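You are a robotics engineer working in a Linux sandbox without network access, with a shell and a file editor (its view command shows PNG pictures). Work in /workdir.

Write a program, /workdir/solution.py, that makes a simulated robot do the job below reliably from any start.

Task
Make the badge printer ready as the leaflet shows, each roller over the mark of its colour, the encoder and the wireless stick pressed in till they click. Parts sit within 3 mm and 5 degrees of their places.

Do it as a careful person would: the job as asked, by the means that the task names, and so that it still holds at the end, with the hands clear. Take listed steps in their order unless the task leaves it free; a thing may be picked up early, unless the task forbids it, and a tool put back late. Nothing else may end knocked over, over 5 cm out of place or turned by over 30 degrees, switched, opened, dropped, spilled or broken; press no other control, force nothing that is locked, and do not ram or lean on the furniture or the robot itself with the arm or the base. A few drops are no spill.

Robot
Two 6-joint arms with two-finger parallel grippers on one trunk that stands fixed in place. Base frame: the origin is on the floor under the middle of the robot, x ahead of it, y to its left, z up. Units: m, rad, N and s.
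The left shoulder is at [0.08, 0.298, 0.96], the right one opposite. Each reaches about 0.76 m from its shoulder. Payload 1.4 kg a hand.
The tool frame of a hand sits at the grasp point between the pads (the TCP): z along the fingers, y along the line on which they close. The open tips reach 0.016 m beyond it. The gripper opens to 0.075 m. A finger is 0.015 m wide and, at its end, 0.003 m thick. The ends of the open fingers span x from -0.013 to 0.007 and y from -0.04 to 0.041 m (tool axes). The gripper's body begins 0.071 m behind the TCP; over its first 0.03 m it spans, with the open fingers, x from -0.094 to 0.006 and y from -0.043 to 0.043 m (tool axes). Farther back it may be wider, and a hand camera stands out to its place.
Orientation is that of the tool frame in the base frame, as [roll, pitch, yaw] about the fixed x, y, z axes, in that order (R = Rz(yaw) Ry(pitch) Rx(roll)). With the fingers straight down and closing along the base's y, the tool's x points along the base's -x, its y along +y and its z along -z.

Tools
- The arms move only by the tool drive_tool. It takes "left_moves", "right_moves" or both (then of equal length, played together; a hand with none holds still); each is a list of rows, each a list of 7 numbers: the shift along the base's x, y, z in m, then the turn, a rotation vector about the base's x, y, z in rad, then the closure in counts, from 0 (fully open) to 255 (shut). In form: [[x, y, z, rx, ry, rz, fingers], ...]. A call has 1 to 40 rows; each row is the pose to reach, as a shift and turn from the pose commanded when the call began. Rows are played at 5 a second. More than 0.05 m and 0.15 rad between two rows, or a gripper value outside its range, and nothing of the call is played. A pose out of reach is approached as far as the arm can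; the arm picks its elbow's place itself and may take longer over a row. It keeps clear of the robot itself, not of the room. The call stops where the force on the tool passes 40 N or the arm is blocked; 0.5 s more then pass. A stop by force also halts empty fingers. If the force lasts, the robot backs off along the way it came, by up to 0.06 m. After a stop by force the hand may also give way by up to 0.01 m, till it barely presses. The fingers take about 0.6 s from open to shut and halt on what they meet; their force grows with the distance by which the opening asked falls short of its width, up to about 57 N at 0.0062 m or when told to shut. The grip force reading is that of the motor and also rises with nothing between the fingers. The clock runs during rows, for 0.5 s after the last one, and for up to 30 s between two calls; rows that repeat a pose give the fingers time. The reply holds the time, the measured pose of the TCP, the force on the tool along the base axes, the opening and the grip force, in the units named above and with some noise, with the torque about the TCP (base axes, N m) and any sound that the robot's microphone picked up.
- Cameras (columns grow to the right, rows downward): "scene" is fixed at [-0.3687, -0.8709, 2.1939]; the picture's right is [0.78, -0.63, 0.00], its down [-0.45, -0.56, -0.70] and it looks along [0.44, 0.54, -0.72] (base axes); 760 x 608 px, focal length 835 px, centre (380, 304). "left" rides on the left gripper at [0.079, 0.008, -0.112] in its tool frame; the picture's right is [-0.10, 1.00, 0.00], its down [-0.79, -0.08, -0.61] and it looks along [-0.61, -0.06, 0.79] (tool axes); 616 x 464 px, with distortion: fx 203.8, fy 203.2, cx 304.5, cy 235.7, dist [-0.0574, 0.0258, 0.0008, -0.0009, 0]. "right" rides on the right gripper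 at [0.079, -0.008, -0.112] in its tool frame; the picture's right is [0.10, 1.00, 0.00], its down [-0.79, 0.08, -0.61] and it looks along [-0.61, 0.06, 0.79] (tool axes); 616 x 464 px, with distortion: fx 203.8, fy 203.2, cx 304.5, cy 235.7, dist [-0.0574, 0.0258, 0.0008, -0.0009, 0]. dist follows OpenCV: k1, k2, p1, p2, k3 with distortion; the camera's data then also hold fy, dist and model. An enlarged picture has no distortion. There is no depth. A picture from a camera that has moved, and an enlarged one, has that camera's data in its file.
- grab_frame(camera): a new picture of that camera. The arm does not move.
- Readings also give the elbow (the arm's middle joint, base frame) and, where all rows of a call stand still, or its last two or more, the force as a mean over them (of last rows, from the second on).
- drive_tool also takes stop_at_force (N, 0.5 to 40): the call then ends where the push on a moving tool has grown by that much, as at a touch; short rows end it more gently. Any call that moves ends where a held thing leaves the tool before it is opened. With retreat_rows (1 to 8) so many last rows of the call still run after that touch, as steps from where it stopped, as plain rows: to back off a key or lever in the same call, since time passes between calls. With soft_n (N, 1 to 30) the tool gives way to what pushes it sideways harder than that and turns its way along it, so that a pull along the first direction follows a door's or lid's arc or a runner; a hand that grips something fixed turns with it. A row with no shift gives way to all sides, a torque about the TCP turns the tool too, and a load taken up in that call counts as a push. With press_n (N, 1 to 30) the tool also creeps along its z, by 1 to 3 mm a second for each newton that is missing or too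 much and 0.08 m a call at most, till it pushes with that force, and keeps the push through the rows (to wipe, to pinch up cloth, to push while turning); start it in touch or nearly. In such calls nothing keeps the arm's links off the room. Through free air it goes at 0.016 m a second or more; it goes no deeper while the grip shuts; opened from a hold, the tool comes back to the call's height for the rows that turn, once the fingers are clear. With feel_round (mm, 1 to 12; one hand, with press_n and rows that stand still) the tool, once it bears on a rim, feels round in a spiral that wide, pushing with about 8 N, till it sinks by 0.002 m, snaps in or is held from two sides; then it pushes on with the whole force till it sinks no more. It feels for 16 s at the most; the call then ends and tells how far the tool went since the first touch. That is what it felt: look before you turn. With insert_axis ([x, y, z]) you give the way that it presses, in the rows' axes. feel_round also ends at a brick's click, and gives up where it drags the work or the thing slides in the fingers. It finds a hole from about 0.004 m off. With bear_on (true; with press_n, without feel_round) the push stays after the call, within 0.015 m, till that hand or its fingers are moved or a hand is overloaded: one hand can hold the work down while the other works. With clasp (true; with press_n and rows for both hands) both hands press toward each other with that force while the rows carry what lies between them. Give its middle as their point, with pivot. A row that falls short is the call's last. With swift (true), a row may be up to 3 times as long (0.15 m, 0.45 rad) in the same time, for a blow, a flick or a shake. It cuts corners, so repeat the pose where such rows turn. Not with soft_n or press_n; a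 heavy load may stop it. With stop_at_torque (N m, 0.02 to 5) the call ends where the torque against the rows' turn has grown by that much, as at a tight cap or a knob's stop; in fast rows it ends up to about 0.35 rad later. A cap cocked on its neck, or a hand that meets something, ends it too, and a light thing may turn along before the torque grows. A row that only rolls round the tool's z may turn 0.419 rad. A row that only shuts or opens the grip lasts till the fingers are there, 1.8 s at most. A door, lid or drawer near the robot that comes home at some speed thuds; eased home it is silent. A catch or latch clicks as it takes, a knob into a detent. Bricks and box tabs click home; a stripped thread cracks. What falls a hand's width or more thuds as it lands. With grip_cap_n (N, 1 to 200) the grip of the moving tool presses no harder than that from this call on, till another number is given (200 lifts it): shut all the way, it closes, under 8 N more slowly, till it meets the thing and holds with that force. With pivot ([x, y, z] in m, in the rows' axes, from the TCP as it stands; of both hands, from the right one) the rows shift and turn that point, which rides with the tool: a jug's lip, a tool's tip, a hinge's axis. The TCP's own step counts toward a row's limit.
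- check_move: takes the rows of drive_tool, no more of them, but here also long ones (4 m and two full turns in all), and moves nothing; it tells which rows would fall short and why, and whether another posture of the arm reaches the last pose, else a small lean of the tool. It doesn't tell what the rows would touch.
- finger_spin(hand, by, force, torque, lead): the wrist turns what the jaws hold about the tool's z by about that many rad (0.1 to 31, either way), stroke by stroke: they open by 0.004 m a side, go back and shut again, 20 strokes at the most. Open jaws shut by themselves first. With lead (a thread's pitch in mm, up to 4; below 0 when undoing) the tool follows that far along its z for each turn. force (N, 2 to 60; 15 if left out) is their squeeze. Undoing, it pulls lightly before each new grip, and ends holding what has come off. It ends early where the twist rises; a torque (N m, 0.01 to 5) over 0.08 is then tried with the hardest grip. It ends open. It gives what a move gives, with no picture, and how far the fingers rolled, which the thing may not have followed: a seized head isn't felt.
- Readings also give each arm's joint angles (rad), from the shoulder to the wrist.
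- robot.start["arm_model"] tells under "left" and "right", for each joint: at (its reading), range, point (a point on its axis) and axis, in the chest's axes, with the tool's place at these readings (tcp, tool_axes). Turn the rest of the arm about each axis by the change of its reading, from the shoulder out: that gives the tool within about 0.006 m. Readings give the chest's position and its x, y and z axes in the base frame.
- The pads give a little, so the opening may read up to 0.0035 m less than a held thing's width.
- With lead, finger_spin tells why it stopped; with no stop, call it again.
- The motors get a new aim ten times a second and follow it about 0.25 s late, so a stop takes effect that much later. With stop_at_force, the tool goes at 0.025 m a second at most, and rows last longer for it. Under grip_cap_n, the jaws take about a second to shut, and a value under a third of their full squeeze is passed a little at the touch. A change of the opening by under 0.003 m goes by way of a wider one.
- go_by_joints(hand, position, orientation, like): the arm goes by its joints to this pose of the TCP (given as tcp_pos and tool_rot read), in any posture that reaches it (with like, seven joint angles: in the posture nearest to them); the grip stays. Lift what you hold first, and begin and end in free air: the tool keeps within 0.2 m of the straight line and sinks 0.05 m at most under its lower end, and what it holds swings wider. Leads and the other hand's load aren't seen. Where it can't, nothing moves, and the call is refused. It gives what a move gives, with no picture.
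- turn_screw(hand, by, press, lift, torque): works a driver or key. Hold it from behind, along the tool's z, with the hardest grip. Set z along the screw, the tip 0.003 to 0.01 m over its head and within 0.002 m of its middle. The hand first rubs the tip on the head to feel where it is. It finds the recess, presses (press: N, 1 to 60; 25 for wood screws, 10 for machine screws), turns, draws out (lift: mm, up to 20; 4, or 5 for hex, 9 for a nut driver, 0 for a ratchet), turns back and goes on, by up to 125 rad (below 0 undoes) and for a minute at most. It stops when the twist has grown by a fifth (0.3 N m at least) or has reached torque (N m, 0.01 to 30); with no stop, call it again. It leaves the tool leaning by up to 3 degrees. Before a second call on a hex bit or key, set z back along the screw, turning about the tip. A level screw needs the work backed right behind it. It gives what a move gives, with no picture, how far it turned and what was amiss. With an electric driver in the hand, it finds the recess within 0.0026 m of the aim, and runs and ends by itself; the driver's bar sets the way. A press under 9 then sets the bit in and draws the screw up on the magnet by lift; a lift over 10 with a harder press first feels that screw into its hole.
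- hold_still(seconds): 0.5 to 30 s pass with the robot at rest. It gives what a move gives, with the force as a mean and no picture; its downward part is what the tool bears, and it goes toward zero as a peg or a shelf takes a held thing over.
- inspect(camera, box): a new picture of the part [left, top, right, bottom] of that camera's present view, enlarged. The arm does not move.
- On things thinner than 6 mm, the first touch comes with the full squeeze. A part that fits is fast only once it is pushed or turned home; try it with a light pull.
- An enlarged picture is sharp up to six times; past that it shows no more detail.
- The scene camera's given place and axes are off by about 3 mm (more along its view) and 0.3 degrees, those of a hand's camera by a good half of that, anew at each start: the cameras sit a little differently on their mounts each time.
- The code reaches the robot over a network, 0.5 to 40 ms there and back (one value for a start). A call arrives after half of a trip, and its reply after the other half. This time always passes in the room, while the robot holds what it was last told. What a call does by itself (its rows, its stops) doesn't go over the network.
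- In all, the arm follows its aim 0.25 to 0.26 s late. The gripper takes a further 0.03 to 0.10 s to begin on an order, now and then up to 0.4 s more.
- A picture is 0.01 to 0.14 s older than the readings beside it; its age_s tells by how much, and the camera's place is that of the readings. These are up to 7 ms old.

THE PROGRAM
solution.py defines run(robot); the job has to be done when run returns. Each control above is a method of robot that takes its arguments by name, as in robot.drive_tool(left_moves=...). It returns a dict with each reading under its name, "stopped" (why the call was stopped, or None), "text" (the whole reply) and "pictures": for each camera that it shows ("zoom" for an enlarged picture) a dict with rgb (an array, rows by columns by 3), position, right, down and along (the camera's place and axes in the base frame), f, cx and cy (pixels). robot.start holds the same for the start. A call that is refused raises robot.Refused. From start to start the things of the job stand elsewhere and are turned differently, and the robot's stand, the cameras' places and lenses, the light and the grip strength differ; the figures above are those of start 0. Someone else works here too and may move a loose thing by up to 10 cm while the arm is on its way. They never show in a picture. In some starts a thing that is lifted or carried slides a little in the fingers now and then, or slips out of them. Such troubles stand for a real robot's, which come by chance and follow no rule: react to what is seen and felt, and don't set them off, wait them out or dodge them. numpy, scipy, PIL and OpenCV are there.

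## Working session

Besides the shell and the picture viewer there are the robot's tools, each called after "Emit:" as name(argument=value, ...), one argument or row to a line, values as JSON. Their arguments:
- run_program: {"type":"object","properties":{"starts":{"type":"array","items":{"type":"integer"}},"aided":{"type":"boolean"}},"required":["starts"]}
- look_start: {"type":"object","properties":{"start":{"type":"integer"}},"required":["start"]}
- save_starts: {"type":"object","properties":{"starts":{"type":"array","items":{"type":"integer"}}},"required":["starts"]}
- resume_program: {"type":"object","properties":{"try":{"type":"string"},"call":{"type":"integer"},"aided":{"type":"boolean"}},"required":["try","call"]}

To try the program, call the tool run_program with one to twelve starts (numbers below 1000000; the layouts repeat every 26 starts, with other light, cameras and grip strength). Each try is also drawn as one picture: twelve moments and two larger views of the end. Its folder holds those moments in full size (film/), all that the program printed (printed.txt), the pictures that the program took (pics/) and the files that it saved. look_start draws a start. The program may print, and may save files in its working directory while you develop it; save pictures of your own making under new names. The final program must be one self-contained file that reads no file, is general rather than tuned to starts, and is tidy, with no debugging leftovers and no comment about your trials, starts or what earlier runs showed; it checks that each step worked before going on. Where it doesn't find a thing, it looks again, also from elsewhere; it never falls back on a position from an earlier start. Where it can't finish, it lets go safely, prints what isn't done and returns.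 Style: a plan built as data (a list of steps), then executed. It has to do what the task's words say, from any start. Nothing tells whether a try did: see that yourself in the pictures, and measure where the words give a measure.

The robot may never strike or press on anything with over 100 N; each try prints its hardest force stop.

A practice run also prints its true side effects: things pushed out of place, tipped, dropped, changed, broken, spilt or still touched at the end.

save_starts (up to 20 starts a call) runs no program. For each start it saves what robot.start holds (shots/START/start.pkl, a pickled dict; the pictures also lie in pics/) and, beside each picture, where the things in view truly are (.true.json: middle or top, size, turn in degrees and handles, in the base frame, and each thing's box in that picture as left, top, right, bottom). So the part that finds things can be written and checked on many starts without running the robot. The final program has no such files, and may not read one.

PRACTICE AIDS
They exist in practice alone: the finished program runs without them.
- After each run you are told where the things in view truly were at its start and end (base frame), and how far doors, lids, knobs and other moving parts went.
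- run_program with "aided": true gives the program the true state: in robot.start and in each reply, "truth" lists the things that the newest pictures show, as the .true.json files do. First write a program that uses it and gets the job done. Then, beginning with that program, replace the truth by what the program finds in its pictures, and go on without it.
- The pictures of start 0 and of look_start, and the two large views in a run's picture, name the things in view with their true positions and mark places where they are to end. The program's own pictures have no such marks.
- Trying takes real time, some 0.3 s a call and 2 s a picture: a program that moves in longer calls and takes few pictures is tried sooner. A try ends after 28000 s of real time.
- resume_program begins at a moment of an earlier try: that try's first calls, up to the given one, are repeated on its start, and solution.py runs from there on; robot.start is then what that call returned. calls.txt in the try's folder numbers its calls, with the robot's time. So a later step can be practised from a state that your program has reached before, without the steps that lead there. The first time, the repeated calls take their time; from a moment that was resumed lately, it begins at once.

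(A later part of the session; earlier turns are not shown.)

```bash
cd /workdir/dev; cat src/f_plan.py src/f_shove.py
```

```text
# ---------------------------------------------------------------- choosing grasps

HALF_TURN = spin(2, np.pi)
DETOUR, AWKWARD, HANDY = 2.5, 4.0, 0.38
PICK_SPARES, PLACE_SPARES = (0.018, 0.012, 0.008), (0.009, 0.005, 0.003)
HAND_CORNERS = np.array([(-96, 43, -62), (-96, -43, -62), (100, 20, -112), (100, -20, -112), (0, 0, 16)]) * MM


def awkwardness(arm, tools, lift):
    """The cost of the arm's postures at some poses of the tool, and of lifting it from there."""
    steep, camera_low = -tools[..., 2, 2], -tools[..., 2, 0]
    fair = (steep > -0.1) & (np.min(tools[..., 2, :3] @ HAND_CORNERS.T, -1) + tools[..., 2, 3] > TABLE)
    cost = np.where(fair, 1.5 * (1 - steep) + np.clip(camera_low - 0.5, 0, None), np.inf)
    cost[fair] += np.maximum(*(strain(arm.joints_for(frame(UP * height) @ tools[fair])) for height in (0, lift)))
    return cost


def jaws(tools, skin):
    """Where the fingers of some tools would meet the skin of a part, along their y."""
    local = carry_each(inv(tools).astype(np.float32), skin) / MM
    x, y, z = np.moveaxis(local, -1, 0)
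    between = (z < FINGER[-1, 0] - 1) & (x < FINGER[-1, 2]) & (x > np.interp(z, FINGER[:, 0], FINGER[:, 1])) & (np.abs(y) < 38)
    return np.array([np.where(between, side * y, -99).max(1) for side in (1, -1)]) * MM


class Grasps:
    """Ways to grip a part, and their costs. Of each there is the tool's pose in the part's axes and the width
    between the pads, first as they meet it and then once it has turned flat against them."""

    def __init__(self, rows):
        self.met, self.met_widths, self.held, self.held_widths, self.costs = (np.array(column) for column in zip(*rows))

    @classmethod
    def of(cls, part, arms=()):
        """The grasps that meet a part's faces squarely, and slewed or banked ones that suit some arms where it is.

        Those cost more that are like a hold with which the part did not go in."""
        tilts = spin(1, np.arange(-90, 91, 5) * DEG) @ np.diag([-1.0, 1, -1, 1]) @ frame(-PAD)
        rows = []
        for point, axis, width, cost, skews in part.holds:
            towards = spin(1, (axis == 2) * np.sign(point[0]) * np.pi / 2)
            squares = frame(point) @ towards @ spin(2, np.array([0, np.pi]) + (axis != 1) * np.pi / 2)[:, None]
            held = (squares @ tilts).reshape(-1, 4, 4)
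            rows += [(tool, width, tool, width, cost) for tool in held]
            if arms and skews:
                slews, banks = np.transpose(skews)[..., None, None]
                met = (squares @ spin(2, slews * DEG) @ spin(0, banks * DEG) @ tilts).reshape(-1, 4, 4)
                costs = np.repeat(cost + 0.8 + np.abs(slews) / 20 + np.abs(banks) / 8, len(held))
                totals = costs + np.min([awkwardness(arm, part.pose @ met, LIFT) for arm in arms], 0)
                chosen = np.argsort(totals)[:min(np.isfinite(totals).sum(), 600)]
                rows += [(met[k] @ frame((0, (a - b) / 2, 0)), max(round(a + b, 3), width) + 0.001, held[k % len(held)], width, costs[k])
                         for k, a, b in zip(chosen, *jaws(met[chosen], part.shape.skin(point, 0.05)))
                         if 0.8 * width < a + b < FULL_GAP - 0.007]
        grasps = cls(rows)
        for bad in part.bad_holds:
            grasps.costs += DETOUR * np.exp(-norm(np.abs(grasps.held[:, :3, 2]) - np.abs(bad[2, :3]), axis=1) / 0.5)
        return grasps


class Station:
    """A pose at which an arm takes or leaves a part, and what each grasp costs there; at a seat, how far the part falls."""

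    def __init__(self, arm, part, grasps, pose, obstacles, taking, cost=0.0, drop=None):
        self.arm, self.part, self.grasps, self.pose, self.obstacles, self.drop = arm, part, grasps, pose, obstacles, drop
        if taking:
            self.tools, self.widths, self.spares, self.own = pose @ grasps.met, grasps.met_widths, PICK_SPARES, [(part.shape, pose)]
        else:
            self.tools, self.widths, self.spares, self.own = pose @ grasps.held, grasps.held_widths, PLACE_SPARES, []
        self.costs = cost + awkwardness(arm, self.tools, LIFT if drop is None else part.guide + 0.012 - drop)
        self.gaps, self.under = np.zeros(len(self.costs)), np.zeros(len(self.costs), bool)

    def roofed(self, chosen, gap):
        """Whether the part lies over a fingertip in some grasps, so that the hand cannot come and go from above."""
        eye = self.pose[:3, 3] + 3 * UP
        rays = carry_each(self.tools[chosen], PAD + np.outer((0.5, -0.5), (0, gap, 0))).reshape(-1, 3) - eye
        return np.any((cast([(self.part.shape, self.pose)], eye, unit(rays))[0] < norm(rays, axis=1)).reshape(-1, 2), 1)

    def examine(self, chosen):
        """Adds the cost of crowding to some grasps, and settles how wide their fingers open."""
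        chosen = chosen[(self.gaps[chosen] == 0) & np.isfinite(self.costs[chosen])]
        for width in set(self.widths[chosen]):
            some = chosen[self.widths[chosen] == width]
            gaps, joints = np.minimum(width + np.array(self.spares), FULL_GAP), self.arm.joints_for(self.tools[some])
            shares = np.minimum([self.arm.room(joints, gap, self.obstacles + self.own) for gap in gaps],
                                self.arm.room(joints, width, self.obstacles))
            tried = np.where(shares > 0.25, 4 * (1 - shares) ** 2, np.inf) + 0.15 * np.arange(len(gaps))[:, None]
            self.under[some] = self.roofed(some, gaps[0] + 0.003)
            self.costs[some] += tried.min(0) + np.where(self.under[some], 1.0 if self.drop else np.inf, 0)
            self.gaps[some] = gaps[tried.argmin(0)]


class Move:
    """One carrying of a part between two stations, with the grasp that suits both best."""

    def __init__(self, source, target, bound=np.inf):
        self.source, self.target, self.arm, grasps = source, target, source.arm, source.grasps
        while True:
            costs = grasps.costs + source.costs + target.costs
            order = np.argsort(costs)[:20]
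            best, self.cost = order[0], costs[order[0]]
            if self.cost >= bound:
                self.cost = np.inf
                break
            if source.gaps[best] and target.gaps[best]:
                break
            order = order[costs[order] < bound]
            source.examine(order)
            target.examine(order[np.isfinite(source.costs[order])])
        self.met, self.held, self.gap = grasps.met[best], grasps.held[best], source.gaps[best]
        self.met_width, self.held_width = grasps.met_widths[best], grasps.held_widths[best]


def best_move(sources, targets, bound=np.inf):
    best = None
    for source in sources:
        for target in targets:
            if target.arm is source.arm:
                move = Move(source, target, bound)
                if move.cost < bound:
                    best, bound = move, move.cost
    return best


def move_to(sources, spot, bound=np.inf):
    return best_move(sources, [Station(s.arm, s.part, s.grasps, spot, s.obstacles, False) for s in sources], bound)


def seat_stations(arms, part, grasps, obstacles):
    """The part at its seat, either way round, or a little above to be let fall into it."""
    return [Station(arm, part, grasps, shifted(part.seat() @ lean @ flip, UP * drop), obstacles, False, 0.3 * rank + leaning, drop)
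            for rank, drop in enumerate(part.drops) for leaning, lean in enumerate(part.leans)
            for arm in arms for flip in (np.eye(4), HALF_TURN)]


def freedom(part, poses, things, ground, caution=1.0):
    """For poses on the table, all in one stance, the share of its wanted room that a part has; none far from the other things."""
    low, high = part.shape.low, part.shape.high
    outline = np.array(list(product(*(np.linspace(a, b, int((b - a) / 0.02) + 2) for a, b in zip(low, high)))))
    heights = carry(poses[0], outline)[:, 2]
    outlines = carry_each(poses, outline[heights < heights.min() + MM]) + UP * 1.002
    blocks = [(thing.block, shifted(thing.pose, UP)) for thing in things if thing is not part]
    edge = cv2.convexHull(ground.astype(np.float32))[:, 0]
    inward = unit((np.roll(edge, -1, 0) - edge) @ [[0, 1], [-1, 0]])
    among = np.all(outlines.mean(1)[:, :2] @ inward.T - np.sum(edge * inward, 1) > 0.6 * caution * norm(high[:2]), 1)
    return np.where(among, room(outlines, 0.0, 0.018 * caution, blocks), -np.inf)


def free_spots(part, things, ground):
    """Poses among some points known to be on the table where a part can be set down."""
    places = list(product(*(np.arange(low, high, 0.025) for low, high in zip(ground.min(0), ground.max(0)))))
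    found = []
    for stance in part.stances:
        height = TABLE - carry(stance, part.shape.corners)[:, 2].min()
        poses = np.array([frame((x, y, height)) for x, y in places])[:, None] @ spin(2, np.arange(16) * np.pi / 8) @ stance
        poses = poses.reshape(-1, 4, 4)
        found.append(poses[freedom(part, poses, things, ground) >= 1])
    return np.concatenate(found)


def plan_move(part, arms, things, ground, far_ahead=True):
    """The best move toward the seat: straight there, or to a spot on the table for a new grasp."""
    others = [thing for thing in things if thing is not part]
    obstacles = [(thing.shape, thing.pose) for thing in others]
    best, bound = None, np.inf
    square, spots = Grasps.of(part), free_spots(part, others, ground)
    for askew in (False, True):
        grasps = Grasps.of(part, arms) if askew else square
        sources = [Station(arm, part, grasps, part.pose, obstacles, True) for arm in arms]
        best = best_move(sources, seat_stations(arms, part, grasps, obstacles), bound) or best
        bound = best.cost if best else np.inf
        if bound > DETOUR + 0.5:
            seats = seat_stations(arms, part, square, obstacles)
            best = detour(part, sources, seats, obstacles, spots, bound) or best
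        bound = best.cost if best else np.inf
        if bound < AWKWARD:
            break
    if best is None and far_ahead:
        moved = copy(part)
        for moved.pose in handy_spots(part, sources, spots):
            move = move_to(sources, moved.pose)
            if move and plan_move(moved, arms, others, ground, False):
                return move
    return best


def distances(poses, arms):
    """How far out some poses are from the nearest shoulder."""
    return np.min([norm(poses[:, :2, 3] - arm.shoulder[:2, 3], axis=1) for arm in arms], 0)


def handy_spots(part, sources, spots):
    """A few spots within easy reach to which a part may be taken, in each of its stances by turns."""
    costs = hope(sources, spots) + 10 * np.abs(distances(spots, [source.arm for source in sources]) - HANDY)
    spots = spots[np.argsort(costs)[:np.isfinite(costs).sum()]]
    kinds = [spots[spots[:, 2, :3] @ stance[2, :3] > 0.9][::25] for stance in part.stances]
    return [kind[k] for k in range(12) for kind in kinds if k < len(kind)][:12]


def hope(stations, spots):
    """For each of some spots, the least cost that a move between it and one of the stations may have."""
    least, grasps = np.full(len(spots), np.inf), stations[0].grasps
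    for arm in dict.fromkeys(station.arm for station in stations):
        own = [station for station in stations if station.arm is arm]
        for station in own:
            station.examine(np.argsort(grasps.costs + station.costs)[:1500])
        costs = grasps.costs + np.min([np.where(station.gaps, station.costs, np.inf) for station in own], 0)
        order = np.argsort(costs)[:np.isfinite(costs).sum()]
        firsts = np.unique(np.round(grasps.held[order, :3, :3], 2) + 0.0, axis=0, return_index=True)[1]
        for k in order[np.sort(firsts)[:70]]:
            least = np.minimum(least, costs[k] + awkwardness(arm, spots @ grasps.held[k], LIFT))
    return least


def detour(part, sources, seats, obstacles, spots, bound):
    """The best move to one of some spots from which the part can go on to its seat; its cost is that of both."""
    extra = DETOUR + 0.5 * norm(spots[:, :3, 3] - part.pose[:3, 3], axis=1)
    hopes, best = extra + hope(seats, spots), None
    spots, extra, hopes = (column[hopes < bound] for column in (spots, extra, hopes))
    hopes += hope(sources, spots)
    for count, n in enumerate(np.argsort(hopes)[:400]):
        if hopes[n] >= bound - count / 200:
            break
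        onward = best_move([Station(source.arm, part, seats[0].grasps, spots[n], obstacles, True)
                            for source in sources], seats, bound - extra[n])
        there = onward and move_to(sources, spots[n], bound - extra[n] - onward.cost)
        if there:
            best = there
            best.cost = bound = extra[n] + there.cost + onward.cost
    return best


def plan_release(arm, things, ground, wanted, to_seat):
    """Where an arm can best leave a part as it holds it: at the seat if asked to, or else on the table near a pose.

    A part that has swung in the fingers may be set down on its edge, with the hand as it was when it took it."""
    part = arm.held
    present, first = (Grasps([(inv(hold), arm.gap) * 2 + (0.0,)]) for hold in (arm.hold, arm.first_hold))
    obstacles = [(thing.shape, thing.pose) for thing in things if thing is not part]

    def best(stations):
        for station in stations:
            station.examine(np.zeros(1, int))
        return min((station for station in stations if np.isfinite(station.costs[0])), key=lambda s: s.costs[0], default=None)

    def on_table(grasps):
        spots = free_spots(part, things, ground)
        costs = 10 * norm(spots[:, :2, 3] - wanted[:2, 3], axis=1) + 3 * norm(spots[:, :3, :3] - wanted[:3, :3], axis=(1, 2))
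        order = np.argsort(costs + awkwardness(arm, spots @ grasps.held[0], LIFT))[:200]
        return best([Station(arm, part, grasps, spots[n], obstacles, False, costs[n]) for n in order])

    return to_seat and best(seat_stations([arm], part, present, obstacles)) or on_table(present) or on_table(first)


# ---------------------------------------------------------------- shoving what no grasp reaches

STAND_OFF, INSET, FRICTION, DRAG = 0.008, 0.005, 0.35, 4.0
EASY, HARD, FAR = 3.5, 12.0, 0.67
# Up to the first lean the pads touch a part's top; beyond it the smooth backs of the fingers do, which often skid.
DRAG_LEANS = np.radians([44.5, 71])
FINGER_EDGES = np.array([(np.interp(z, FINGER[:, 0], FINGER[:, k]), side * np.interp(z, FINGER[:, 0], FINGER[:, 4]), z)
                         for z in range(-30, 17, 2) for k in (1, 2) for side in (1, -1)]) * MM
LEANINGS = np.array([hand_rotation(*np.radians(angles))
                     for angles in product(range(-45, 46, 15), range(0, 71, 2), (-113, -95, -65, -30, 0, 30, 65, 95, 113))])


def can_take(part, pose, grasps, arms, obstacles, bound):
    """Whether a part can be taken at a pose for less than some cost."""
    for arm in arms:
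        station = Station(arm, part, grasps, pose, obstacles, True)
        costs = grasps.costs + station.costs
        order = np.argsort(costs)[:np.sum(costs < bound)]
        for chosen in np.split(order, (20, 200)):
            station.examine(chosen)
            if np.any(grasps.costs[chosen] + station.costs[chosen] < bound):
                return True
    return False


class Shove:
    """A straight stroke of the shut fingers, in a part's axes. Their tips press on its top, or they reach down its side."""

    def __init__(self, part, point, way, depth=0.0, risk=0.0):
        self.point, self.way, self.depth, self.risk = point, way, depth, risk
        self.start = -unit(way) * STAND_OFF if depth else UP * 0.003
        self.poses, lever = [np.eye(4)], point * (1, 1, 0)
        hindrance = norm(part.shape.high[:2]) * (1 if depth else 1 + 0.12 * DRAG / part.weight)
        for _ in range(6):
            step = way @ self.poses[-1][:3, :3] / 6
            twist = np.cross(lever, step) / (lever @ lever + hindrance ** 2)
            self.poses.append(self.poses[-1] @ nudge(np.r_[step - np.cross(twist, lever), twist]))
        self.poses = np.array(self.poses)

    @classmethod
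    def of(cls, part):
        """Drags that do not tip a part, and pushes where its sides are high enough."""
        def height(point):
            return max(1 - part.shape.cast(point + UP, -UP[None])[0][0], 0)

        half, axes, found = part.shape.high * (1, 1, 0), np.eye(3), []
        points = [axes[half.argmax()] * share * half.max() for share in (0, 0.45, -0.45)]
        points += [(half - INSET) * (x, y, 0) for x in (1, -1) for y in (1, -1)]
        for point, way in product(points, spin(2, np.arange(12) * np.pi / 6)[:, :3, 0]):
            bearing = point * DRAG / (DRAG + part.weight) + 1.3 * FRICTION * height(point) * way
            if height(point) and np.all(np.abs(bearing)[:2] < half[:2]):
                risk = 0.002 / np.min((half - np.abs(point))[:2])
                found += [cls(part, point + UP * height(point), length * way, 0.0, risk) for length in (0.03, 0.07)]
        for axis, side, share in product((0, 1), (1, -1), (0, 0.7, -0.7)):
            point = axes[axis] * side * half[axis] + axes[1 - axis] * share * half[1 - axis]
            top = height(point * 0.98)
            if top > 0.015:
                found.append(cls(part, point + UP * 0.008, -side * axes[axis] * min(1.5 * half.max(), 0.04), top - 0.008))
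        return found

    def best_tool(self, part, pose, arms, obstacles, lean):
        """The cost, the arm and the pose of its tool, in the part's axes, that suit the stroke best."""
        at, before, way = carry(pose, self.point), pose[:3, :3] @ self.start, pose[:3, :3] @ self.way
        leanings, options = LEANINGS if self.depth else LEANINGS[-LEANINGS[:, 2, 2] > np.cos(lean)], []
        for arm in arms:
            outward = at - arm.shoulder[:3, 3]
            tools = np.tile(np.eye(4), (len(leanings), 1, 1))
            tools[:, :3, :3] = turn(UP * np.arctan2(outward[1], outward[0])) @ leanings
            points = carry_each(tools, FINGER_EDGES)
            lowest = points[..., 2].min(1)
            heights = points[..., 2] - lowest[:, None]
            lead = np.where(heights < self.depth, points @ unit(way), -1) if self.depth else -heights
            touching = lead > lead.max(1)[:, None] - MM
            tools[:, :3, 3] = at - np.c_[np.sum(points * touching[..., None], 1)[:, :2] / touching.sum(1)[:, None], lowest]
            costs = np.maximum(*(awkwardness(arm, frame(shift) @ tools, LIFT) for shift in (before, way)))
            level = heights[:, FINGER_EDGES[:, 2] < -0.009].min(1) < 0.006
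            costs[tools[:, :3, 2] @ unit(way) < -0.3 if self.depth else level] = np.inf
            shares = np.ones(len(tools))
            for shift, own in ((before, [(part.shape, pose)]), (way, []), (way / 2, []), (0 * way, [])):
                fair = np.isfinite(costs) & (shares > 0.1)
                if fair.any():
                    joints = arm.joints_for(frame(shift) @ tools[fair])
                    shares[fair] = np.minimum(shares[fair], arm.room(joints, 0, obstacles + own))
            costs = np.where(shares > 0.1, costs + 10 * (1 - shares) ** 2, np.inf)
            options.append((costs.min(), arm, inv(pose) @ tools[costs.argmin()]))
        return min(options, key=lambda option: option[0])


def plan_shove(part, arms, things, ground, later, lean):
    """The first of the fewest and surest shoves that leave a part easy to take among the obstacles of a later time."""
    def strokes(poses, goals):
        turns = np.arcsin(np.minimum(np.abs(np.sum(poses[:, None, :3, 0] * goals[:, :3, 1], -1)), 1))
        return np.hypot(norm(poses[:, None, :3, 3] - goals[:, :3, 3], axis=-1) / 0.04, turns / 0.25).min(1)

    def easy(pose):
        return can_take(part, pose, grasps, arms, later, EASY)

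    grasps, shoves, spots = Grasps.of(part), Shove.of(part), free_spots(part, things, ground)
    spots = spots[(spots[:, 2, 2] > 0.9) & (spots[:, 0, 0] > -0.01)]
    goals = np.array(list(islice(filter(easy, spots[np.argsort(strokes(spots, part.pose[None]))[:800]]), 25)))
    if not len(goals) or not shoves or part.pose[2, 2] < 0.99 or part.pose[2, 3] > TABLE + 0.015:
        return None
    obstacles = [(thing.shape, thing.pose) for thing in things if thing is not part]
    paths, queue, steps, seen = np.array([shove.poses for shove in shoves]), [], [], set()

    def enqueue(rank, *step):
        heappush(queue, (rank, len(steps)))
        steps.append(step)

    def branch(pose, cost, first):
        ends = pose @ paths[:, -1]
        shares = freedom(part, (pose @ paths).reshape(-1, 4, 4), things, ground, 0.4).reshape(len(paths), -1)
        free = shares[:, 2:].min(1) >= max(shares[0, 0] - 0.1, -0.5)
        beyond = np.clip(distances(ends, arms) - FAR, 0, None) / 0.03
        for k, rest in zip(np.flatnonzero(free), strokes(ends[free], goals)):
            spent = cost + 1 + beyond[k] + shoves[k].risk + (0 if shoves[k].depth else 0.5 * part.skids)
            enqueue(spent + 2 * rest, spent, pose, shoves[k], first, False)

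    branch(part.pose, 0, None)
    for _ in range(4000):
        if not queue:
            break
        rank, number = heappop(queue)
        cost, pose, shove, first, tried = steps[number]
        end = pose @ shove.poses[-1]
        cell = tuple(np.round(np.r_[end[:2, 3] / 0.015, heading(end) / 0.12]))
        if cell in seen:
            continue
        if not tried:
            effort, arm, tool = shove.best_tool(part, pose, arms, obstacles, lean)
            if np.isfinite(effort):
                enqueue(rank + effort / 4, cost + effort / 4, pose, shove, first or (shove, arm, tool), True)
        elif easy(end):
            return first
        else:
            seen.add(cell)
            branch(end, cost, first)
    return None
```

```bash
cd /workdir/dev; cat src/g_find.py; cat devlog.py; cat mk.sh mkres.sh rv.py
```

```text
# ---------------------------------------------------------------- finding things

CELL = 1.5 * MM


def rectangles(view, height, half, paints, covered, near=None, count=3):
    """The likeliest poses of a level rectangle of some paints at some height, outside some shapes and perhaps near a place."""
    colours = cv2.GaussianBlur(view.soft, (0, 0), 0.9)
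    tints = tint(colours) - view.grey
    like = np.max([likeness(tints, PAINT_NAMES.index(paint), 0.55) for paint in paints], 0).astype(np.float32)
    for shape, pose in covered:
        pixels, depth = view.project(carry(pose, shape.corners))
        if np.sum(depth > 0.03) > 2:
            cv2.fillConvexPoly(like, cv2.convexHull(pixels[depth > 0.03].astype(np.int32)), 0)
    like[[0, -1]] = like[:, [0, -1]] = 0
    layers = np.dstack([np.log(colours + 6), like])
    eye, along = view.pose[:3, 3], view.rays(view.size[None] / 2)[0]
    middle, cells = (eye + along * (eye[2] - height) / max(-along[2], 0.6), 440) if near is None else (near, 190)
    lens = np.array([[view.f, 0, view.centre[0]], [0, view.f, view.centre[1]], [0, 0, 1]])
    grid = np.array([[CELL, 0, -CELL * cells / 2], [0, CELL, -CELL * cells / 2], [0, 0, 0], [0, 0, 1]])
    sides = np.round(np.array(half) / CELL).astype(int)
    slack, found = 3 + 2 * (sides.max() > 22), []
    for yaw in np.linspace(0, np.pi / 2, 9 + sides.max() // 5, endpoint=False):
        plane = flat(*middle[:2], height, yaw) @ grid
        top = cv2.warpPerspective(layers, lens @ (inv(view.pose) @ plane)[:3], (cells, cells),
                                  flags=cv2.INTER_LINEAR | cv2.WARP_INVERSE_MAP, borderMode=cv2.BORDER_REPLICATE)
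        across, down = (cv2.transform(cv2.Sobel(top, -1, *order) ** 2, np.array([[1.0, 1, 1, 0]])) for order in ((1, 0), (0, 1)))
        upright = cv2.dilate(across / (across + 8 * down + 0.12), np.ones((1, slack)))
        level = cv2.dilate(down / (down + 8 * across + 0.12), np.ones((slack, 1)))
        for quarter, (a, b) in enumerate((sides, sides[::-1])):
            walls, floors = cv2.blur(upright, (1, 2 * b - 1)) + 0.1, cv2.blur(level, (2 * a - 1, 1)) + 0.1
            score = np.roll(walls, a, 1) * np.roll(walls, -a, 1) * np.roll(floors, b, 0) * np.roll(floors, -b, 0)
            score = np.sqrt(score) * cv2.blur(top[..., 3], (2 * a - 1, 2 * b - 1)) ** 2
            for _ in range(count):
                _, best, _, (u, v) = cv2.minMaxLoc(score)
                cv2.circle(score, (u, v), int(min(a, b)), 0, -1)
                found.append((best, flat(*(plane @ (u, v, 1))[:3], yaw + quarter * np.pi / 2)))
    chosen = []
    for score, pose in sorted(found, key=lambda option: -option[0]):
        steps = [offset(other, pose) for _, other in chosen]
        if score > 0.08 and all(norm(step[:2]) > min(half) or abs(np.sin(step[5])) > 0.5 for step in steps):
            chosen.append((score, pose))
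            if len(chosen) == count:
                break
    return chosen


def guesses(view, shape, faces, floor, covered, near):
    """Poses at which a shape may rest at some height in a view, each with its promise from 0 to 1."""
    lopsided = any(norm(centre[:2]) > MM for centre, *_ in faces)
    for centre, half, paints, stance in faces:
        bottom = carry(stance, shape.corners)[:, 2].min()
        for score, pose in rectangles(view, floor - bottom + centre[2], half, paints, covered, near):
            for flip in (np.eye(4), HALF_TURN)[:1 + lopsided]:
                yield min(score / 0.55, 1) ** 0.4, pose @ flip @ frame(-centre) @ stance


def limits(across, along, height, tilt, yaw):
    return np.array([across * MM, along * MM, height * MM, tilt * DEG, tilt * DEG, yaw * DEG])


def level_doubt(mm, degrees, pose=np.eye(4)):
    """The doubt about something that stands on the table, in the axes of its pose."""
    axes = adjoint(frame(rotation=pose[:3, :3]))
    return axes.T @ np.diag(limits(mm, mm, 0.3, 0.1, degrees) ** 2) @ axes


def clash(thing, pose, other):
    """Whether a thing at some pose would be where another is."""
    relative = inv(other.pose) @ pose
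    return any(first.bulk.gap(carry(step, second.core)).min() < -0.004
               for first, second, step in ((other, thing, relative), (thing, other, inv(relative))))


DOUBTFUL, FAIR, SURE = 0.33, 0.45, 0.55
SURPRISE, VAGUE = spread(3.5, 0.6), 12 * MM
# What a part may rest on near where it fell: the height, the doubt that this adds, and the odds.
FLOORS = [(TABLE, 0, 1.0), (TABLE + 0.01, spread(8, 12), 0.8), (TABLE + (DECK + 5) * MM, spread(8, 12), 0.8)]
# The things that are easiest to tell come first, and are then kept out of the search for the others.
SEARCH_ORDER = ["roller rest", "ribbon cassette", "hood", "stick stand", "card weight", "encoder", "feed roller",
                "cleaning roller", "wireless stick", "hopper lid", "hopper", "card stack", "catcher"]
# Rounds of looking: for the left and the right hand x, y, z, then the angles of hand_rotation in degrees.
# The first two cover the table, the third shows what lies behind the printer.
LOOKOUTS = [
    [(0.49, 0.42, 1.05, 0, 35), (0.49, -0.14, 1.05, 0, 35)],
    [(0.36, 0.42, 1.02, 0, 14), (0.36, -0.14, 1.02, 0, 14)],
    [(0.6, 0.32, 0.99, 0, 28, 90), (0.59, -0.18, 0.99, 0, 30, -90)],
    [(0.52, 0.22, 1.0, -10, 26), (0.48, -0.36, 1.0, -10, 26)],
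    [(0.47, 0.56, 1.0, 15, 26), (0.47, -0.02, 1.0, 15, 26)],
    [(0.36, 0.26, 0.98, 0, 14), (0.34, -0.34, 0.98, 0, 14)],
    [(0.33, 0.56, 0.98, 15, 14), (0.33, 0.0, 0.98, 15, 14)],
]
WHOLE, HALVES = [108, 10, 508, 310], ([50, 30, 350, 255], [266, 30, 566, 255])


class Bench:
    """The arms, the things on the table, and all that has to do with seeing them."""

    def __init__(self, robot):
        self.belief = Belief()
        self.arms = [Arm(robot, name, self.belief) for name in SIDES]
        self.printer, self.leaflet = make_printer(), make_leaflet()
        self.parts = {part.name: part for part in make_parts(self.printer)}
        self.holders = make_holders(self.parts)
        self.stock = [self.printer, self.leaflet, *self.holders, *self.parts.values()]
        self.fitted, self.ground = self.printer.load, np.zeros((0, 2))

    def things(self, but=None):
        return [thing for thing in self.stock if thing.pose is not None and thing is not but]

    def scene(self, *but):
        return [(thing.shape, thing.pose) for thing in self.things() if thing not in but]

    def scene_for(self, part):
        """The other things as they will stand when it is a part's turn."""
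        poses = {thing: thing.pose for thing in self.things()}
        for earlier in takewhile(lambda other: other is not part, self.parts.values()):
            poses[earlier] = poses[earlier.base] @ earlier.place
        return [(thing.shape, pose) for thing, pose in poses.items() if thing is not part]

    def blocks(self, but=None):
        return [(thing.shape if thing is self.leaflet else thing.block, thing.pose) for thing in self.things(but)]

    def holder_of(self, part):
        return next((holder for holder in self.holders if part in holder.load), None)

    def loose(self):
        """The things that stand on the table by themselves, in the order of the search."""
        return sorted((thing for thing in self.stock[2:] if thing not in self.fitted and not self.holder_of(thing)),
                      key=lambda thing: SEARCH_ORDER.index(thing.name))

    def put(self, thing, pose, doubt, carrier=None):
        thing.pose = pose
        self.belief.renew(thing, doubt)
        if carrier:
            self.belief.tie(thing, carrier)

    def forget(self, thing):
        for each in (thing, *thing.load):
            each.pose, each.merit = None, 0.0

    def observe(self, arm, view, thing, widely=True):
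        """Takes in what a picture from an arm's present pose tells about a thing; gives the merit of that."""
        view.pose = arm.tool @ arm.mount
        shape, others = thing.loaded()[0], self.scene(thing, *thing.load) + arm.body()
        doubt = self.belief.doubt(arm, thing.pose, thing)
        vague = np.diag(doubt)[:3].max() > VAGUE ** 2
        fit = (align_widely if vague else align)([view], shape, thing.pose, doubt, others)
        if vague and fit.merit < FAIR:
            return 0.0
        if widely and 0 < fit.quality < 0.55:
            to_thing = adjoint(inv(thing.pose) @ arm.tool)
            wider = align([view], shape, thing.pose, doubt + to_thing @ SURPRISE @ to_thing.T, others)
            if wider.quality > max(fit.quality + 0.1, 0.35) and wider.count > 6:
                self.belief.fade(arm, 1.0, np.pad(SURPRISE, (0, 6)))
                fit = wider
        if fit.quality < 0.3 or fit.count < 6:
            return 0.0
        self.belief.learn(arm, thing, fit)
        return fit.merit

    def in_sight(self, arm, thing):
        """Whether the other things and the hand leave half of a thing open to an arm's camera."""
        eye = (arm.tool @ arm.mount)[:3, 3]
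        rays = carry(thing.pose, thing.core) - eye
        return np.mean(cast(self.scene(thing, *thing.load) + arm.body(), eye, unit(rays))[0] > norm(rays, axis=1)) > 0.5

    def sightings(self, arm, view, thing):
        """The places in a view where a thing may be, each as merit, guess, its doubt, fit, and the things in the way."""
        view.pose = arm.tool @ arm.mount
        shape, faces = thing.loaded()
        sure = [(other.shape, other.pose) for other in self.things(thing)
                if (self.holder_of(other) or other).merit >= SURE and other not in thing.load]
        areas = [(*FLOORS[0], sure, None)] + [(*floor, [], thing.fell_at) for floor in FLOORS if thing.fell_at is not None]
        for floor, looseness, odds, covered, near in areas:
            for promise, guess in guesses(view, shape, faces, floor, covered + arm.body()[:1], near):
                ray, rough = unit(carry(inv(guess), view.pose[:3, 3])), np.zeros((6, 6))
                rough[:3, :3] = (np.eye(3) - np.outer(ray, ray)) / (4 * MM) ** 2
                rough[3:, 3:] = np.outer(guess[2, :3], guess[2, :3]) / (4 * DEG) ** 2
                unseen = level_doubt(40, 30, guess) + looseness
                fit = align([view], shape, guess, inv(inv(self.belief.doubt(arm, guess) + unseen) + rough), sure + arm.body())
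                rivals = [other for other in [self.printer] + (self.loose() if floor == TABLE else [])
                          if other is not thing and other.pose is not None and clash(thing, fit.pose, other)]
                yield odds * promise * fit.merit, guess, unseen, fit, rivals

    def search(self, views, thing, least):
        """Takes the best sighting of a thing, if that is better than the last and than any other at its place."""
        options = [(*sighting, arm, view) for arm, view in views for sighting in self.sightings(arm, view, thing)]
        for merit, guess, unseen, fit, rivals, arm, view in sorted(options, key=lambda option: -option[0]):
            if merit > max([least, thing.merit] + [other.merit + (other is self.printer) for other in rivals]):
                for other in rivals:
                    self.forget(other)
                self.put(thing, guess, unseen)
                self.belief.learn(arm, thing, fit)
                for part, place in thing.load.items():
                    self.put(part, thing.pose @ place, level_doubt(1, 1), thing)
                thing.merit = max([merit] + [self.observe(*other, thing) for other in views if other[1] is not view])
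                return

    def search_leaflet(self, views):
        """Tries the leaflet at places behind the printer."""
        for arm, view in views:
            view.pose = arm.tool @ arm.mount
        others = self.scene(self.leaflet) + [piece for arm in self.arms for piece in arm.body()]
        fit = max((align([view for _, view in views], self.leaflet.shape, self.printer.pose @ flat(x, y, 0, yaw * DEG),
                         level_doubt(20, 4) + spread(1, 0.3), others)
                   for x, y, yaw in product((0.19, 0.24, 0.29), (-0.1, -0.05, 0, 0.05, 0.1), (-7, 7))),
                  key=lambda fit: fit.quality * fit.count)
        merit = fit.quality * fit.count / (fit.count + 15)
        if merit > self.leaflet.merit:
            self.put(self.leaflet, fit.pose, level_doubt(1, 0.1), self.printer)
            self.leaflet.merit = merit

    def study(self, views):
        """Looks in pictures from the arms' present poses for what is known, and then for all that is not sure."""
        for thing in [self.printer] + self.loose():
            if thing.pose is not None:
                thing.merit = max(thing.merit, *[self.observe(arm, view, thing) for arm, view in views])
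        if self.printer.merit < SURE:
            self.search(views, self.printer, FAIR)
        if self.printer.pose is None:
            return
        self.printer.merit = 1.0
        if self.leaflet.merit < FAIR:
            self.search_leaflet(views)
        for least in (SURE, DOUBTFUL):
            for thing in self.loose():
                if thing.merit < SURE:
                    self.search(views, thing, least)

    def look_round(self, lookouts):
        goals = {arm: frame(row[:3], hand_rotation(*np.radians(row[3:]))) for arm, row in zip(self.arms, lookouts)}
        for arm in sorted(self.arms, key=lambda arm: arm.side * (arm.tool[1, 3] - goals[arm][1, 3])):
            if arm.grey is None:
                arm.go_to(goals[arm])
                arm.grey = arm.picture(WHOLE).grey
                arm.find_fingers()
                arm.set_fingers(0)
            else:
                arm.opening = 0
                arm.travel(goals[arm], self.blocks())
        self.study([(arm, arm.picture(half)) for arm in self.arms for half in HALVES])

    def survey(self):
        """Looks from one place after another until all that is needed has been found."""
        for thing in self.loose():
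            thing.merit = min(thing.merit, FAIR)
        for count, lookouts in enumerate(LOOKOUTS + LOOKOUTS[:2]):
            self.look_round(lookouts)
            needed = [self.printer] + [thing for thing in self.loose() if thing.load or thing not in self.holders]
            if count and all(thing.merit >= FAIR for thing in needed):
                break
        missing = [thing.name for thing in needed if thing.pose is None]
        if missing:
            raise Stuck("not found: " + ", ".join(missing))
        self.ground = np.concatenate([self.ground] + [carry(thing.pose, thing.block.corners)[:, :2] for thing in self.things()])

# ======== development only
import pickle, time, traceback, sys
np.set_printoptions(precision=2,suppress=True,linewidth=200)
_out=open('log.txt','w'); say=print
def log(*a): say(*a,file=_out,flush=True)
def print(*a): log('SAY',*a); say('t%d'%LOG['time'],str(a[0])[:110])
SC=np.r_[[1/MM]*3,[1/DEG]*3]
LOG=dict(n=0,fits=[],moves=[],calls=0,time=0,rounds=[])
def f6(v): return '['+' '.join('%.1f'%x for x in v)+']'
def wrap(cls,name,after):
    old=getattr(cls,name)
    def new(self,*a,**k):
        r=old(self,*a,**k); after(self,r,*a,**k); return r
    setattr(cls,name,new)
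wrap(Job,'__init__',lambda s,r,robot: LOG.update(job=s))
def _pic(self,r,box): LOG['n']+=1; r.n=LOG['n']
wrap(Arm,'picture',_pic)
_align=align
def align(views,shape,prior,cov,others=(),**k):
    fit=_align(views,shape,prior,cov,others,**k)
    who=sys._getframe(1); who=(who.f_back if who.f_code.co_name.startswith('<') else who).f_code.co_name
    if who in ('sightings','search_leaflet','max','align_widely'): return fit
    job=LOG['job']; names={id(t.shape):t.name for t in job.stock}; names[id(HAND_BODY)]='body'
    for g in range(77): names[id(fingers(g))]=g
    nm=names.get(id(shape)) or next((h.name for h in job.holders if shape.solids[0] is h.shape.solids[0]),'?'); n=getattr(views[0],'n',0)
    if fit.count: log('    pic%d %s q%.2f n%d d%s sd%s'%(n,nm,fit.quality,fit.count,f6(offset(prior,fit.pose)*SC),f6(np.sqrt(np.diag(cov))*SC)))
    LOG['fits'].append(dict(n=n,name=nm,who=who,cam=views[0].pose,grey=views[0].grey,prior=prior,cov=cov,others=[(names.get(id(s)),T) for s,T in others],pose=fit.pose,q=fit.quality))
    return fit
_aw=align_widely
def align_widely(views,shape,prior,cov,others):
    fit=_aw(views,shape,prior,cov,others)
    if fit.count: log('    pic%d WIDE q%.2f n%d d%s sd%s'%(getattr(views[0],'n',0),fit.quality,fit.count,f6(offset(prior,fit.pose)*SC),f6(np.sqrt(np.diag(cov))*SC)))
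    return fit
def _study(self,r,views):
    log('ROUND',[v.n for a,v in views],' '.join('%s%.2f'%(t.name.split()[-1][:4],t.merit) for t in self.stock if t.merit and t not in self.fitted))
    LOG['rounds'].append(dict(views=[dict(n=v.n,arm=a.name,cam=a.tool@a.mount,tool=a.tool,grey=a.grey,motors=a.motors,mount=a.mount) for a,v in views],poses={t.name:t.pose for t in self.things()}))
wrap(Bench,'study',_study)
wrap(Bench,'survey',lambda s,r: log('FOUND',', '.join('%s %s'%(t.name,f6([*t.pose[:2,3]/MM,heading(t.pose)/DEG])) for t in s.things())))
_follow=Arm.follow
def follow(self,route,pace,push=None,urge=0.0):
    free=pace!=.004
    q0=self.joints.copy(); sag=self.sag.copy(); st=self.sticking.copy(); r=_follow(self,route,pace,push,urge)
    T=self.frames(route[-1])[-1]; way=np.sign(route[-1]-route[-2])
    LOG['moves'].append(dict(arm=self.name,q0=q0,want=route[-1],got=self.joints.copy(),motors=self.motors.copy(),way=way,sag=sag,st=st,free=free,pace=pace,held=self.held and self.held.name,n=LOG['n']))
    log('  %s p%d%s dq%s miss%s mm%s gap%.1f t%.0f c%d'%(self.name[0],pace/MM,'' if push is None else ' push%d'%-push[2],f6((route[-1]-q0)/DEG),f6((self.joints-route[-1])/DEG),f6((self.tool[:3,3]-T[:3,3])/MM),self.gap/MM,LOG['time'],LOG['calls']),
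          'REL'+f6(offset(self.held.seat(),self.held.pose)*SC) if self.held and norm(self.held.pose[:2,3]-self.held.seat()[:2,3])<.03 else '')
    return r
Arm.follow=follow
def _call(self,reply,control,**k):
    LOG['calls']+=1; LOG['time']=reply.get('time',LOG['time'])
    x=[l for l in reply.get('text','').split('\n') if not l.startswith(('left','right','time','chest','stops so far'))]
    if control!='inspect' and (x or reply.get('stopped')): log('   !!',x)
wrap(Arm,'call',_call)
wrap(Arm,'set_fingers',lambda s,r,o: log('  fingers %.1f -> %.1f'%(o/MM,s.gap/MM)))
_plan=plan_move
def plan_move(part,*a):
    t0=time.time(); m=_plan(part,*a)
    if m is None: log('PLAN',part.name,'none'); return m
    d=lambda T: 'tilt%d%s q%s'%(np.arccos(-T[2,2])/DEG+.5,'du'[int(T[2,0]>0)],np.round(m.arm.joints_for(T)/DEG).astype(int))
    sk=' skew%d/%d'%((np.arctan2(m.met[1,1],m.met[0,1])/DEG+45.5)%90-45,round(np.arcsin(m.met[2,1])/DEG)) if m.met_width!=m.held_width else ''
    log('PLAN',part.name,m.arm.name,'cost%.1f w%d gap %d%s'%(m.cost,m.met_width/MM+.5,m.gap/MM,sk),d(m.source.pose@m.met),'->',d(m.target.pose@m.held),'to',f6(m.target.pose[:3,3]*1000),'STAND'*int(m.target.pose[2,2]<.5),'c%d'%LOG['calls'],'%.1fs'%(time.time()-t0))
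    return m
_rel=plan_release
def plan_release(arm,*a):
    s=_rel(arm,*a); log('RELEASE',s and 'cost%.1f gap%d drop%s at%s'%(s.costs[0],s.gaps[0]/MM,s.drop,f6([*s.pose[:2,3]/MM,heading(s.pose)/DEG])),'wanted',f6([*a[2][:2,3]/MM,heading(a[2])/DEG]))
    if a[3] and (s is None or s.drop is None): say('t%d'%LOG['time'],'regrasp',arm.held.name)
    return s
def _seated(self,r,arm,part):
    T=part.seat()@half_turns(part.seat(),part.pose); d=offset(T,part.pose)*SC; log('DONE',part.name,r,f6(d),'t%d'%LOG['time'])
wrap(Job,'is_seated',_seated)
_run=run
def run(robot):
    try: _run(robot)
    except Exception: say(traceback.format_exc()[-600:])
    finally: pickle.dump({k:v for k,v in LOG.items() if k!='job'},open('log.pkl','wb'))
_shv=plan_shove
def plan_shove(part,*a):
    t0=time.time(); r=_shv(part,*a)
    if r is None: log('SHOVE none'); return r
    sh,arm,tool=r; T=part.pose@tool; E=part.pose@sh.poses[-1]
    log('SHOVE',part.name,arm.name,'side' if sh.depth else 'top','from',f6([*part.pose[:2,3]/MM,heading(part.pose)/DEG]),'to',f6([*E[:2,3]/MM,heading(E)/DEG]),'at',f6(sh.point/MM),'tilt%d'%(np.arccos(-T[2,2])/DEG),np.round(arm.joints_for(T)/DEG),'c%d'%LOG['calls'],'%.0fs'%(time.time()-t0))
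    return r
wrap(Job,'shove',lambda s,r,part,*a: log('SHOVED',f6([*part.pose[:2,3]/MM,heading(part.pose)/DEG])))
# ---- snapshots for resuming
ARM_KEYS='aim motors lens grey mount sticking sag gap opening grip angles adrift errors'.split()
THING_KEYS='pose merit fell_at handled misses shoves skids'.split()
def snapshot(job):
    return dict(calls=LOG['calls'],cov=job.belief.covariance.copy(),slots={m.name:s for m,s in job.belief.slots.items()},ground=job.ground,
        arms={a.name:{k:copy(getattr(a,k)) for k in ARM_KEYS} for a in job.arms},
        things={t.name:dict({k:copy(getattr(t,k)) for k in THING_KEYS if hasattr(t,k)},load={p.name:v for p,v in t.load.items()}) for t in job.stock})
def restore(job,s):
    by={m.name:m for m in job.stock+job.arms}
    job.belief.covariance,job.belief.slots,job.ground=s['cov'],{by[n]:v for n,v in s['slots'].items()},s['ground']
    for n,d in s['things'].items():
        t=by[n]; t.load.clear(); t.load.update({by[p]:v for p,v in d.pop('load').items()})
        if d.get('fell_at') is not None and hasattr(t,'fall'): t.pose=np.eye(4); t.fall()
        vars(t).update(d)
    for n,d in s['arms'].items(): vars(by[n]).update(d); by[n].correct(0)
_expose=Job.expose
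def expose(self,part):
    if not any(a.held for a in self.arms): LOG.setdefault('snaps',{})[LOG['calls']]=dict(snapshot(self),part=part.name)
    return _expose(self,part)
Job.expose=expose
RESUME=None
def resume(robot):
    folder,call,first,last=RESUME
    class Dummy: start=pickle.load(open('/workdir/shots/0/start.pkl','rb'))
    job=Job(Dummy)
    for a in job.arms: a.robot=robot
    restore(job,pickle.load(open('/workdir/runs/%s/log.pkl'%folder,'rb'))['snaps'][call]); LOG['calls']=call
    try:
        for _,action,*arguments in PLAN[first:last]: action(job,*arguments)
    except (Trouble,Stuck) as t: print('Stopped',t)
    job.withdraw()
def run(robot):
    try: (resume if RESUME else _run)(robot)
    except Exception: say(traceback.format_exc()[-600:])
    finally: pickle.dump({k:v for k,v in LOG.items() if k!='job'},open('log.pkl','wb'))
#!/bin/bash
# usage: mk.sh extra.py...
cd /workdir/dev
python - "$@" <<'P'
import sys,glob,json
s=''.join(open(f).read() for f in sorted(glob.glob('src/*.py')))
for f in sys.argv[1:]:
    if f=='aided.py':
        L={int(k):{n:[*e['centre'][:2],e['yaw']] for n,e in v.items()} for k,v in json.load(open('layouts.json')).items()}
        L[4].update({'badge printer':[.58,.13,-90],'stick stand':L[4]['wireless stick']}); L[8]['badge printer']=[.53,.18,-90]
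        s+='\nLAY='+repr(L)+'\n'
    s+='\n'+open(f).read()
open('../solution.py','w').write(s); compile(s,'s','exec')
P
#!/bin/bash
# usage: mkres.sh RUN CALL FIRST LAST [python]
cd /workdir/dev; ./mk.sh devlog.py; printf "RESUME=('%s',%s,%s,%s)\n%s\n" "$1" $2 $3 $4 "$5" >> ../solution.py
# review of a run: python rv.py RUN pic[:name] ...
from lib import *
def shapes():
    pr=make_printer(); ps=make_parts(pr); S={t.name:t.shape for t in [pr,make_leaflet()]+ps+make_holders({p.name:p for p in ps})}; S['body']=HAND_BODY
    for g in range(77): S[g]=fingers(g)
    return S
SH=shapes()
def rundir(r): return '/workdir/runs/'+r if os.path.isdir('/workdir/runs/'+r) else sorted(glob.glob('/workdir/runs/%s*'%r))[0]
def load(r):
    d=rundir(r); L=pickle.load(open(d+'/log.pkl','rb')); L['pics']=sorted(glob.glob(d+'/pics/*_zoom.png'),key=lambda p:int(os.path.basename(p).split('_')[0])); return L
def view_of(L,f): return View(loadpic(L['pics'][f['n']-1]),f['cam'],f.get('grey'))
def others_of(f): return [(SH[n],T) for n,T in f['others'] if n in SH]
if __name__=='__main__':
    L=load(sys.argv[1]); ims=[]
    for a in sys.argv[2:]:
        n=int(a.rstrip('r')); fs=[f for f in L['fits'] if f['n']==n]
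        if not fs or a.endswith('r'): ims.append(cv2.imread(L['pics'][n-1])); continue
        v=view_of(L,fs[0]); im=np.clip(v.rgb[...,::-1]*(200/np.percentile(v.rgb,97)),0,255).astype(np.uint8).copy()
        fs=list({f['name']:f for f in fs[::-1] if f['name'] in SH}.values())
        for i,f in enumerate(fs):
            s=Strokes(View(loadpic(L['pics'][n-1]),f['cam'],f.get('grey')),SH[f['name']],f['pose'],others_of(f))
            for p,t,l in zip(s.at,s.tangent,s.length):
                cv2.line(im,tuple(int(x) for x in (p-t*l*.25)*16),tuple(int(x) for x in (p+t*l*.25)*16),[(0,255,0),(255,0,255),(0,255,255),(255,255,0)][i%4],1,cv2.LINE_AA,4)
        cv2.putText(im,a,(4,16),0,.6,(255,255,255),2); ims.append(im)
    ims=[cv2.resize(i,(616,462)) for i in ims]
    while len(ims)%2 and len(ims)>1: ims.append(ims[0]*0)
    cv2.imwrite('ov.png',np.vstack([np.hstack(ims[i:i+2]) for i in range(0,len(ims),2)]))
```

```bash
cd /workdir/dev; grep -an -v "^    pic" ../runs/036_start37/log.txt | grep -a -v "^[0-9]*:  [lr] p" | cut -c1-230 | head -70; cat ../runs/036_start37/printed.txt | head -30
```

```text
2:  fingers 0.0 -> 0.0
4:  fingers 0.0 -> 0.0
9:ROUND [5, 6, 7, 8] prin1.00 leaf0.77 stac0.55 weig0.54
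30:ROUND [9, 10, 11, 12] prin1.00 leaf0.77 rest0.66 stan0.72 cass0.54 hood0.67 hopp0.57 stac0.61 weig0.66 lid0.51 catc0.67
45:ROUND [13, 14, 15, 16] prin1.00 leaf0.77 rest0.66 stan0.72 enco0.62 cass0.56 hood0.67 hopp0.64 stac0.61 weig0.66 lid0.51 catc0.67
46:SHOVE encoder left top from [695.3 308.4 49.6] to [707.9 377.2 49.6] at [0.0 0.0 20.0] tilt36 [  -1.   71.   33.   53.  -27. -107.] c26 9s
75:SHOVED [695.2 310.1 49.5]
76:SHOVE none
77:SHOVE none
78:PLAN feed roller left cost0.5 w22 gap 39 tilt25d q[ 18  34 100  25   9  23] -> tilt25d q[-5 52 53 52 -4 -4] to [590.5 240.6 810.3]  c49 0.2s
95:  fingers 0.0 -> 20.1
100:RELEASE cost0.4 gap29 drop0.003 at[590.2 240.5 -1.8] wanted [590.5 240.6 -1.8]
124:  fingers 29.1 -> 29.0
130:DONE feed roller True [0.1 0.1 0.0 -0.0 0.0 -0.0] t208
131:PLAN cleaning roller left cost0.6 w16 gap 34 tilt25d q[24 37 93 31 11 29] -> tilt25d q[-11  53  49  56  -6 -10] to [588.5 188.4 813.5]  c76 0.2s
139:  fingers 0.0 -> 14.5
144:RELEASE cost0.5 gap17 drop0.0 at[588.1 188.6 -1.8] wanted [588.5 188.4 -1.8]
168:  fingers 17.5 -> 17.5
174:DONE cleaning roller True [0.1 0.0 0.1 0.0 0.0 -0.0] t245
175:SHOVE encoder left top from [695.1 310.7 49.5] to [700.6 340.2 50.1] at [6.8 0.0 20.0] tilt38 [ 2. 72. 29. 44.  7. 41.] c98 13s
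189:SHOVED [706.2 341.8 49.1]
190:SHOVE encoder left top from [706.2 341.8 49.1] to [696.5 370.1 50.1] at [6.8 0.0 20.0] tilt34 [  5.  75.  23.  54. -18. -91.] c109 9s
214:SHOVED [696.6 366.9 50.5]
215:SHOVE encoder left top from [696.6 366.9 50.5] to [701.6 396.4 51.0] at [6.8 0.0 20.0] tilt34 [  7.  72.  30.  50. -18. -91.] c125 7s
238:SHOVED [708.2 396.7 51.9]
239:SHOVE encoder left top from [708.2 396.7 51.9] to [682.2 461.4 54.2] at [6.8 0.0 20.0] tilt44 [ 17.  78.  25.  38.  13. -49.] c140 3s
254:SHOVED [684.4 433.5 44.5]
255:PLAN encoder left cost8.5 w35 gap 47 skew20/0 tilt55d q[20 70 43 24 33 30] -> tilt55d q[ 13  49  82  36 -55 -70] to [478.2 506.3 740.0]  c151 1.3s
270:  fingers 0.0 -> 33.3
277:RELEASE cost1.9 gap42 dropNone at[378.2 481.3 180.0] wanted [478.2 506.3 180.0]
284:  fingers 42.3 -> 42.2
288:PLAN encoder left cost1.4 w18 gap 36 tilt25d q[ 32  26 114  20   8  24] -> tilt25d q[-8 50 53 54 -5 -7] to [589.7 217.2 801.0]  c175 0.1s
297:  fingers 0.0 -> 19.1
302:RELEASE cost0.9 gap22 drop0.003 at[589.5 217.6 178.3] wanted [589.7 217.2 178.3]
584:SAY encoder: it does not go in
588:RELEASE cost1.6 gap28 dropNone at[478.2 156.3 180.0] wanted [591.1 217.6 178.6]
596:  fingers 28.1 -> 28.1
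600:PLAN encoder left cost3.5 w18 gap 36 tilt25d q[-20  38  89  31 -10 -19] -> tilt25d q[-9 51 51 56 -5 -7] to [589.3 217.6 801.1]  c331 0.4s
610:  fingers 0.0 -> 0.0
611:SAY encoder: the fingers missed it
625:ROUND [112, 113, 114, 115] prin1.00 leaf0.77 rest0.45 stan0.45 cass0.45 hood0.45 hopp0.45 stac0.55 weig0.59 lid0.45 catc0.45
654:ROUND [116, 117, 118, 119] prin1.00 leaf0.77 rest0.68 stan0.73 enco0.70 cass0.64 hood0.68 hopp0.59 stac0.59 weig0.65 lid0.65 catc0.70
655:FOUND printer [589.1 217.4 -1.6], leaflet [851.7 260.2 2.3], roller rest [455.6 430.3 -8.8], stick stand [413.3 161.7 4.4], feed roller [590.1 243.4 -1.6], cleaning roller [588.6 191.3 -1.7], encoder [488.7 164.0 0.6], ribbon 
656:SHOVE none
657:SHOVE none
658:PLAN encoder none
659:SAY Stopped: no grasp reaches it. Not done: press the encoder in till it clicks; put the ribbon cassette in; put the hood on; stand the hopper in its place; put the blank cards into the hopper; lay the weight on the cards; put
t643 encoder: it does not go in
t668 encoder: the fingers missed it
t697 Stopped: no grasp reaches it. Not done: press the encoder in till it clicks; put the ribbon cassette in; put t
```

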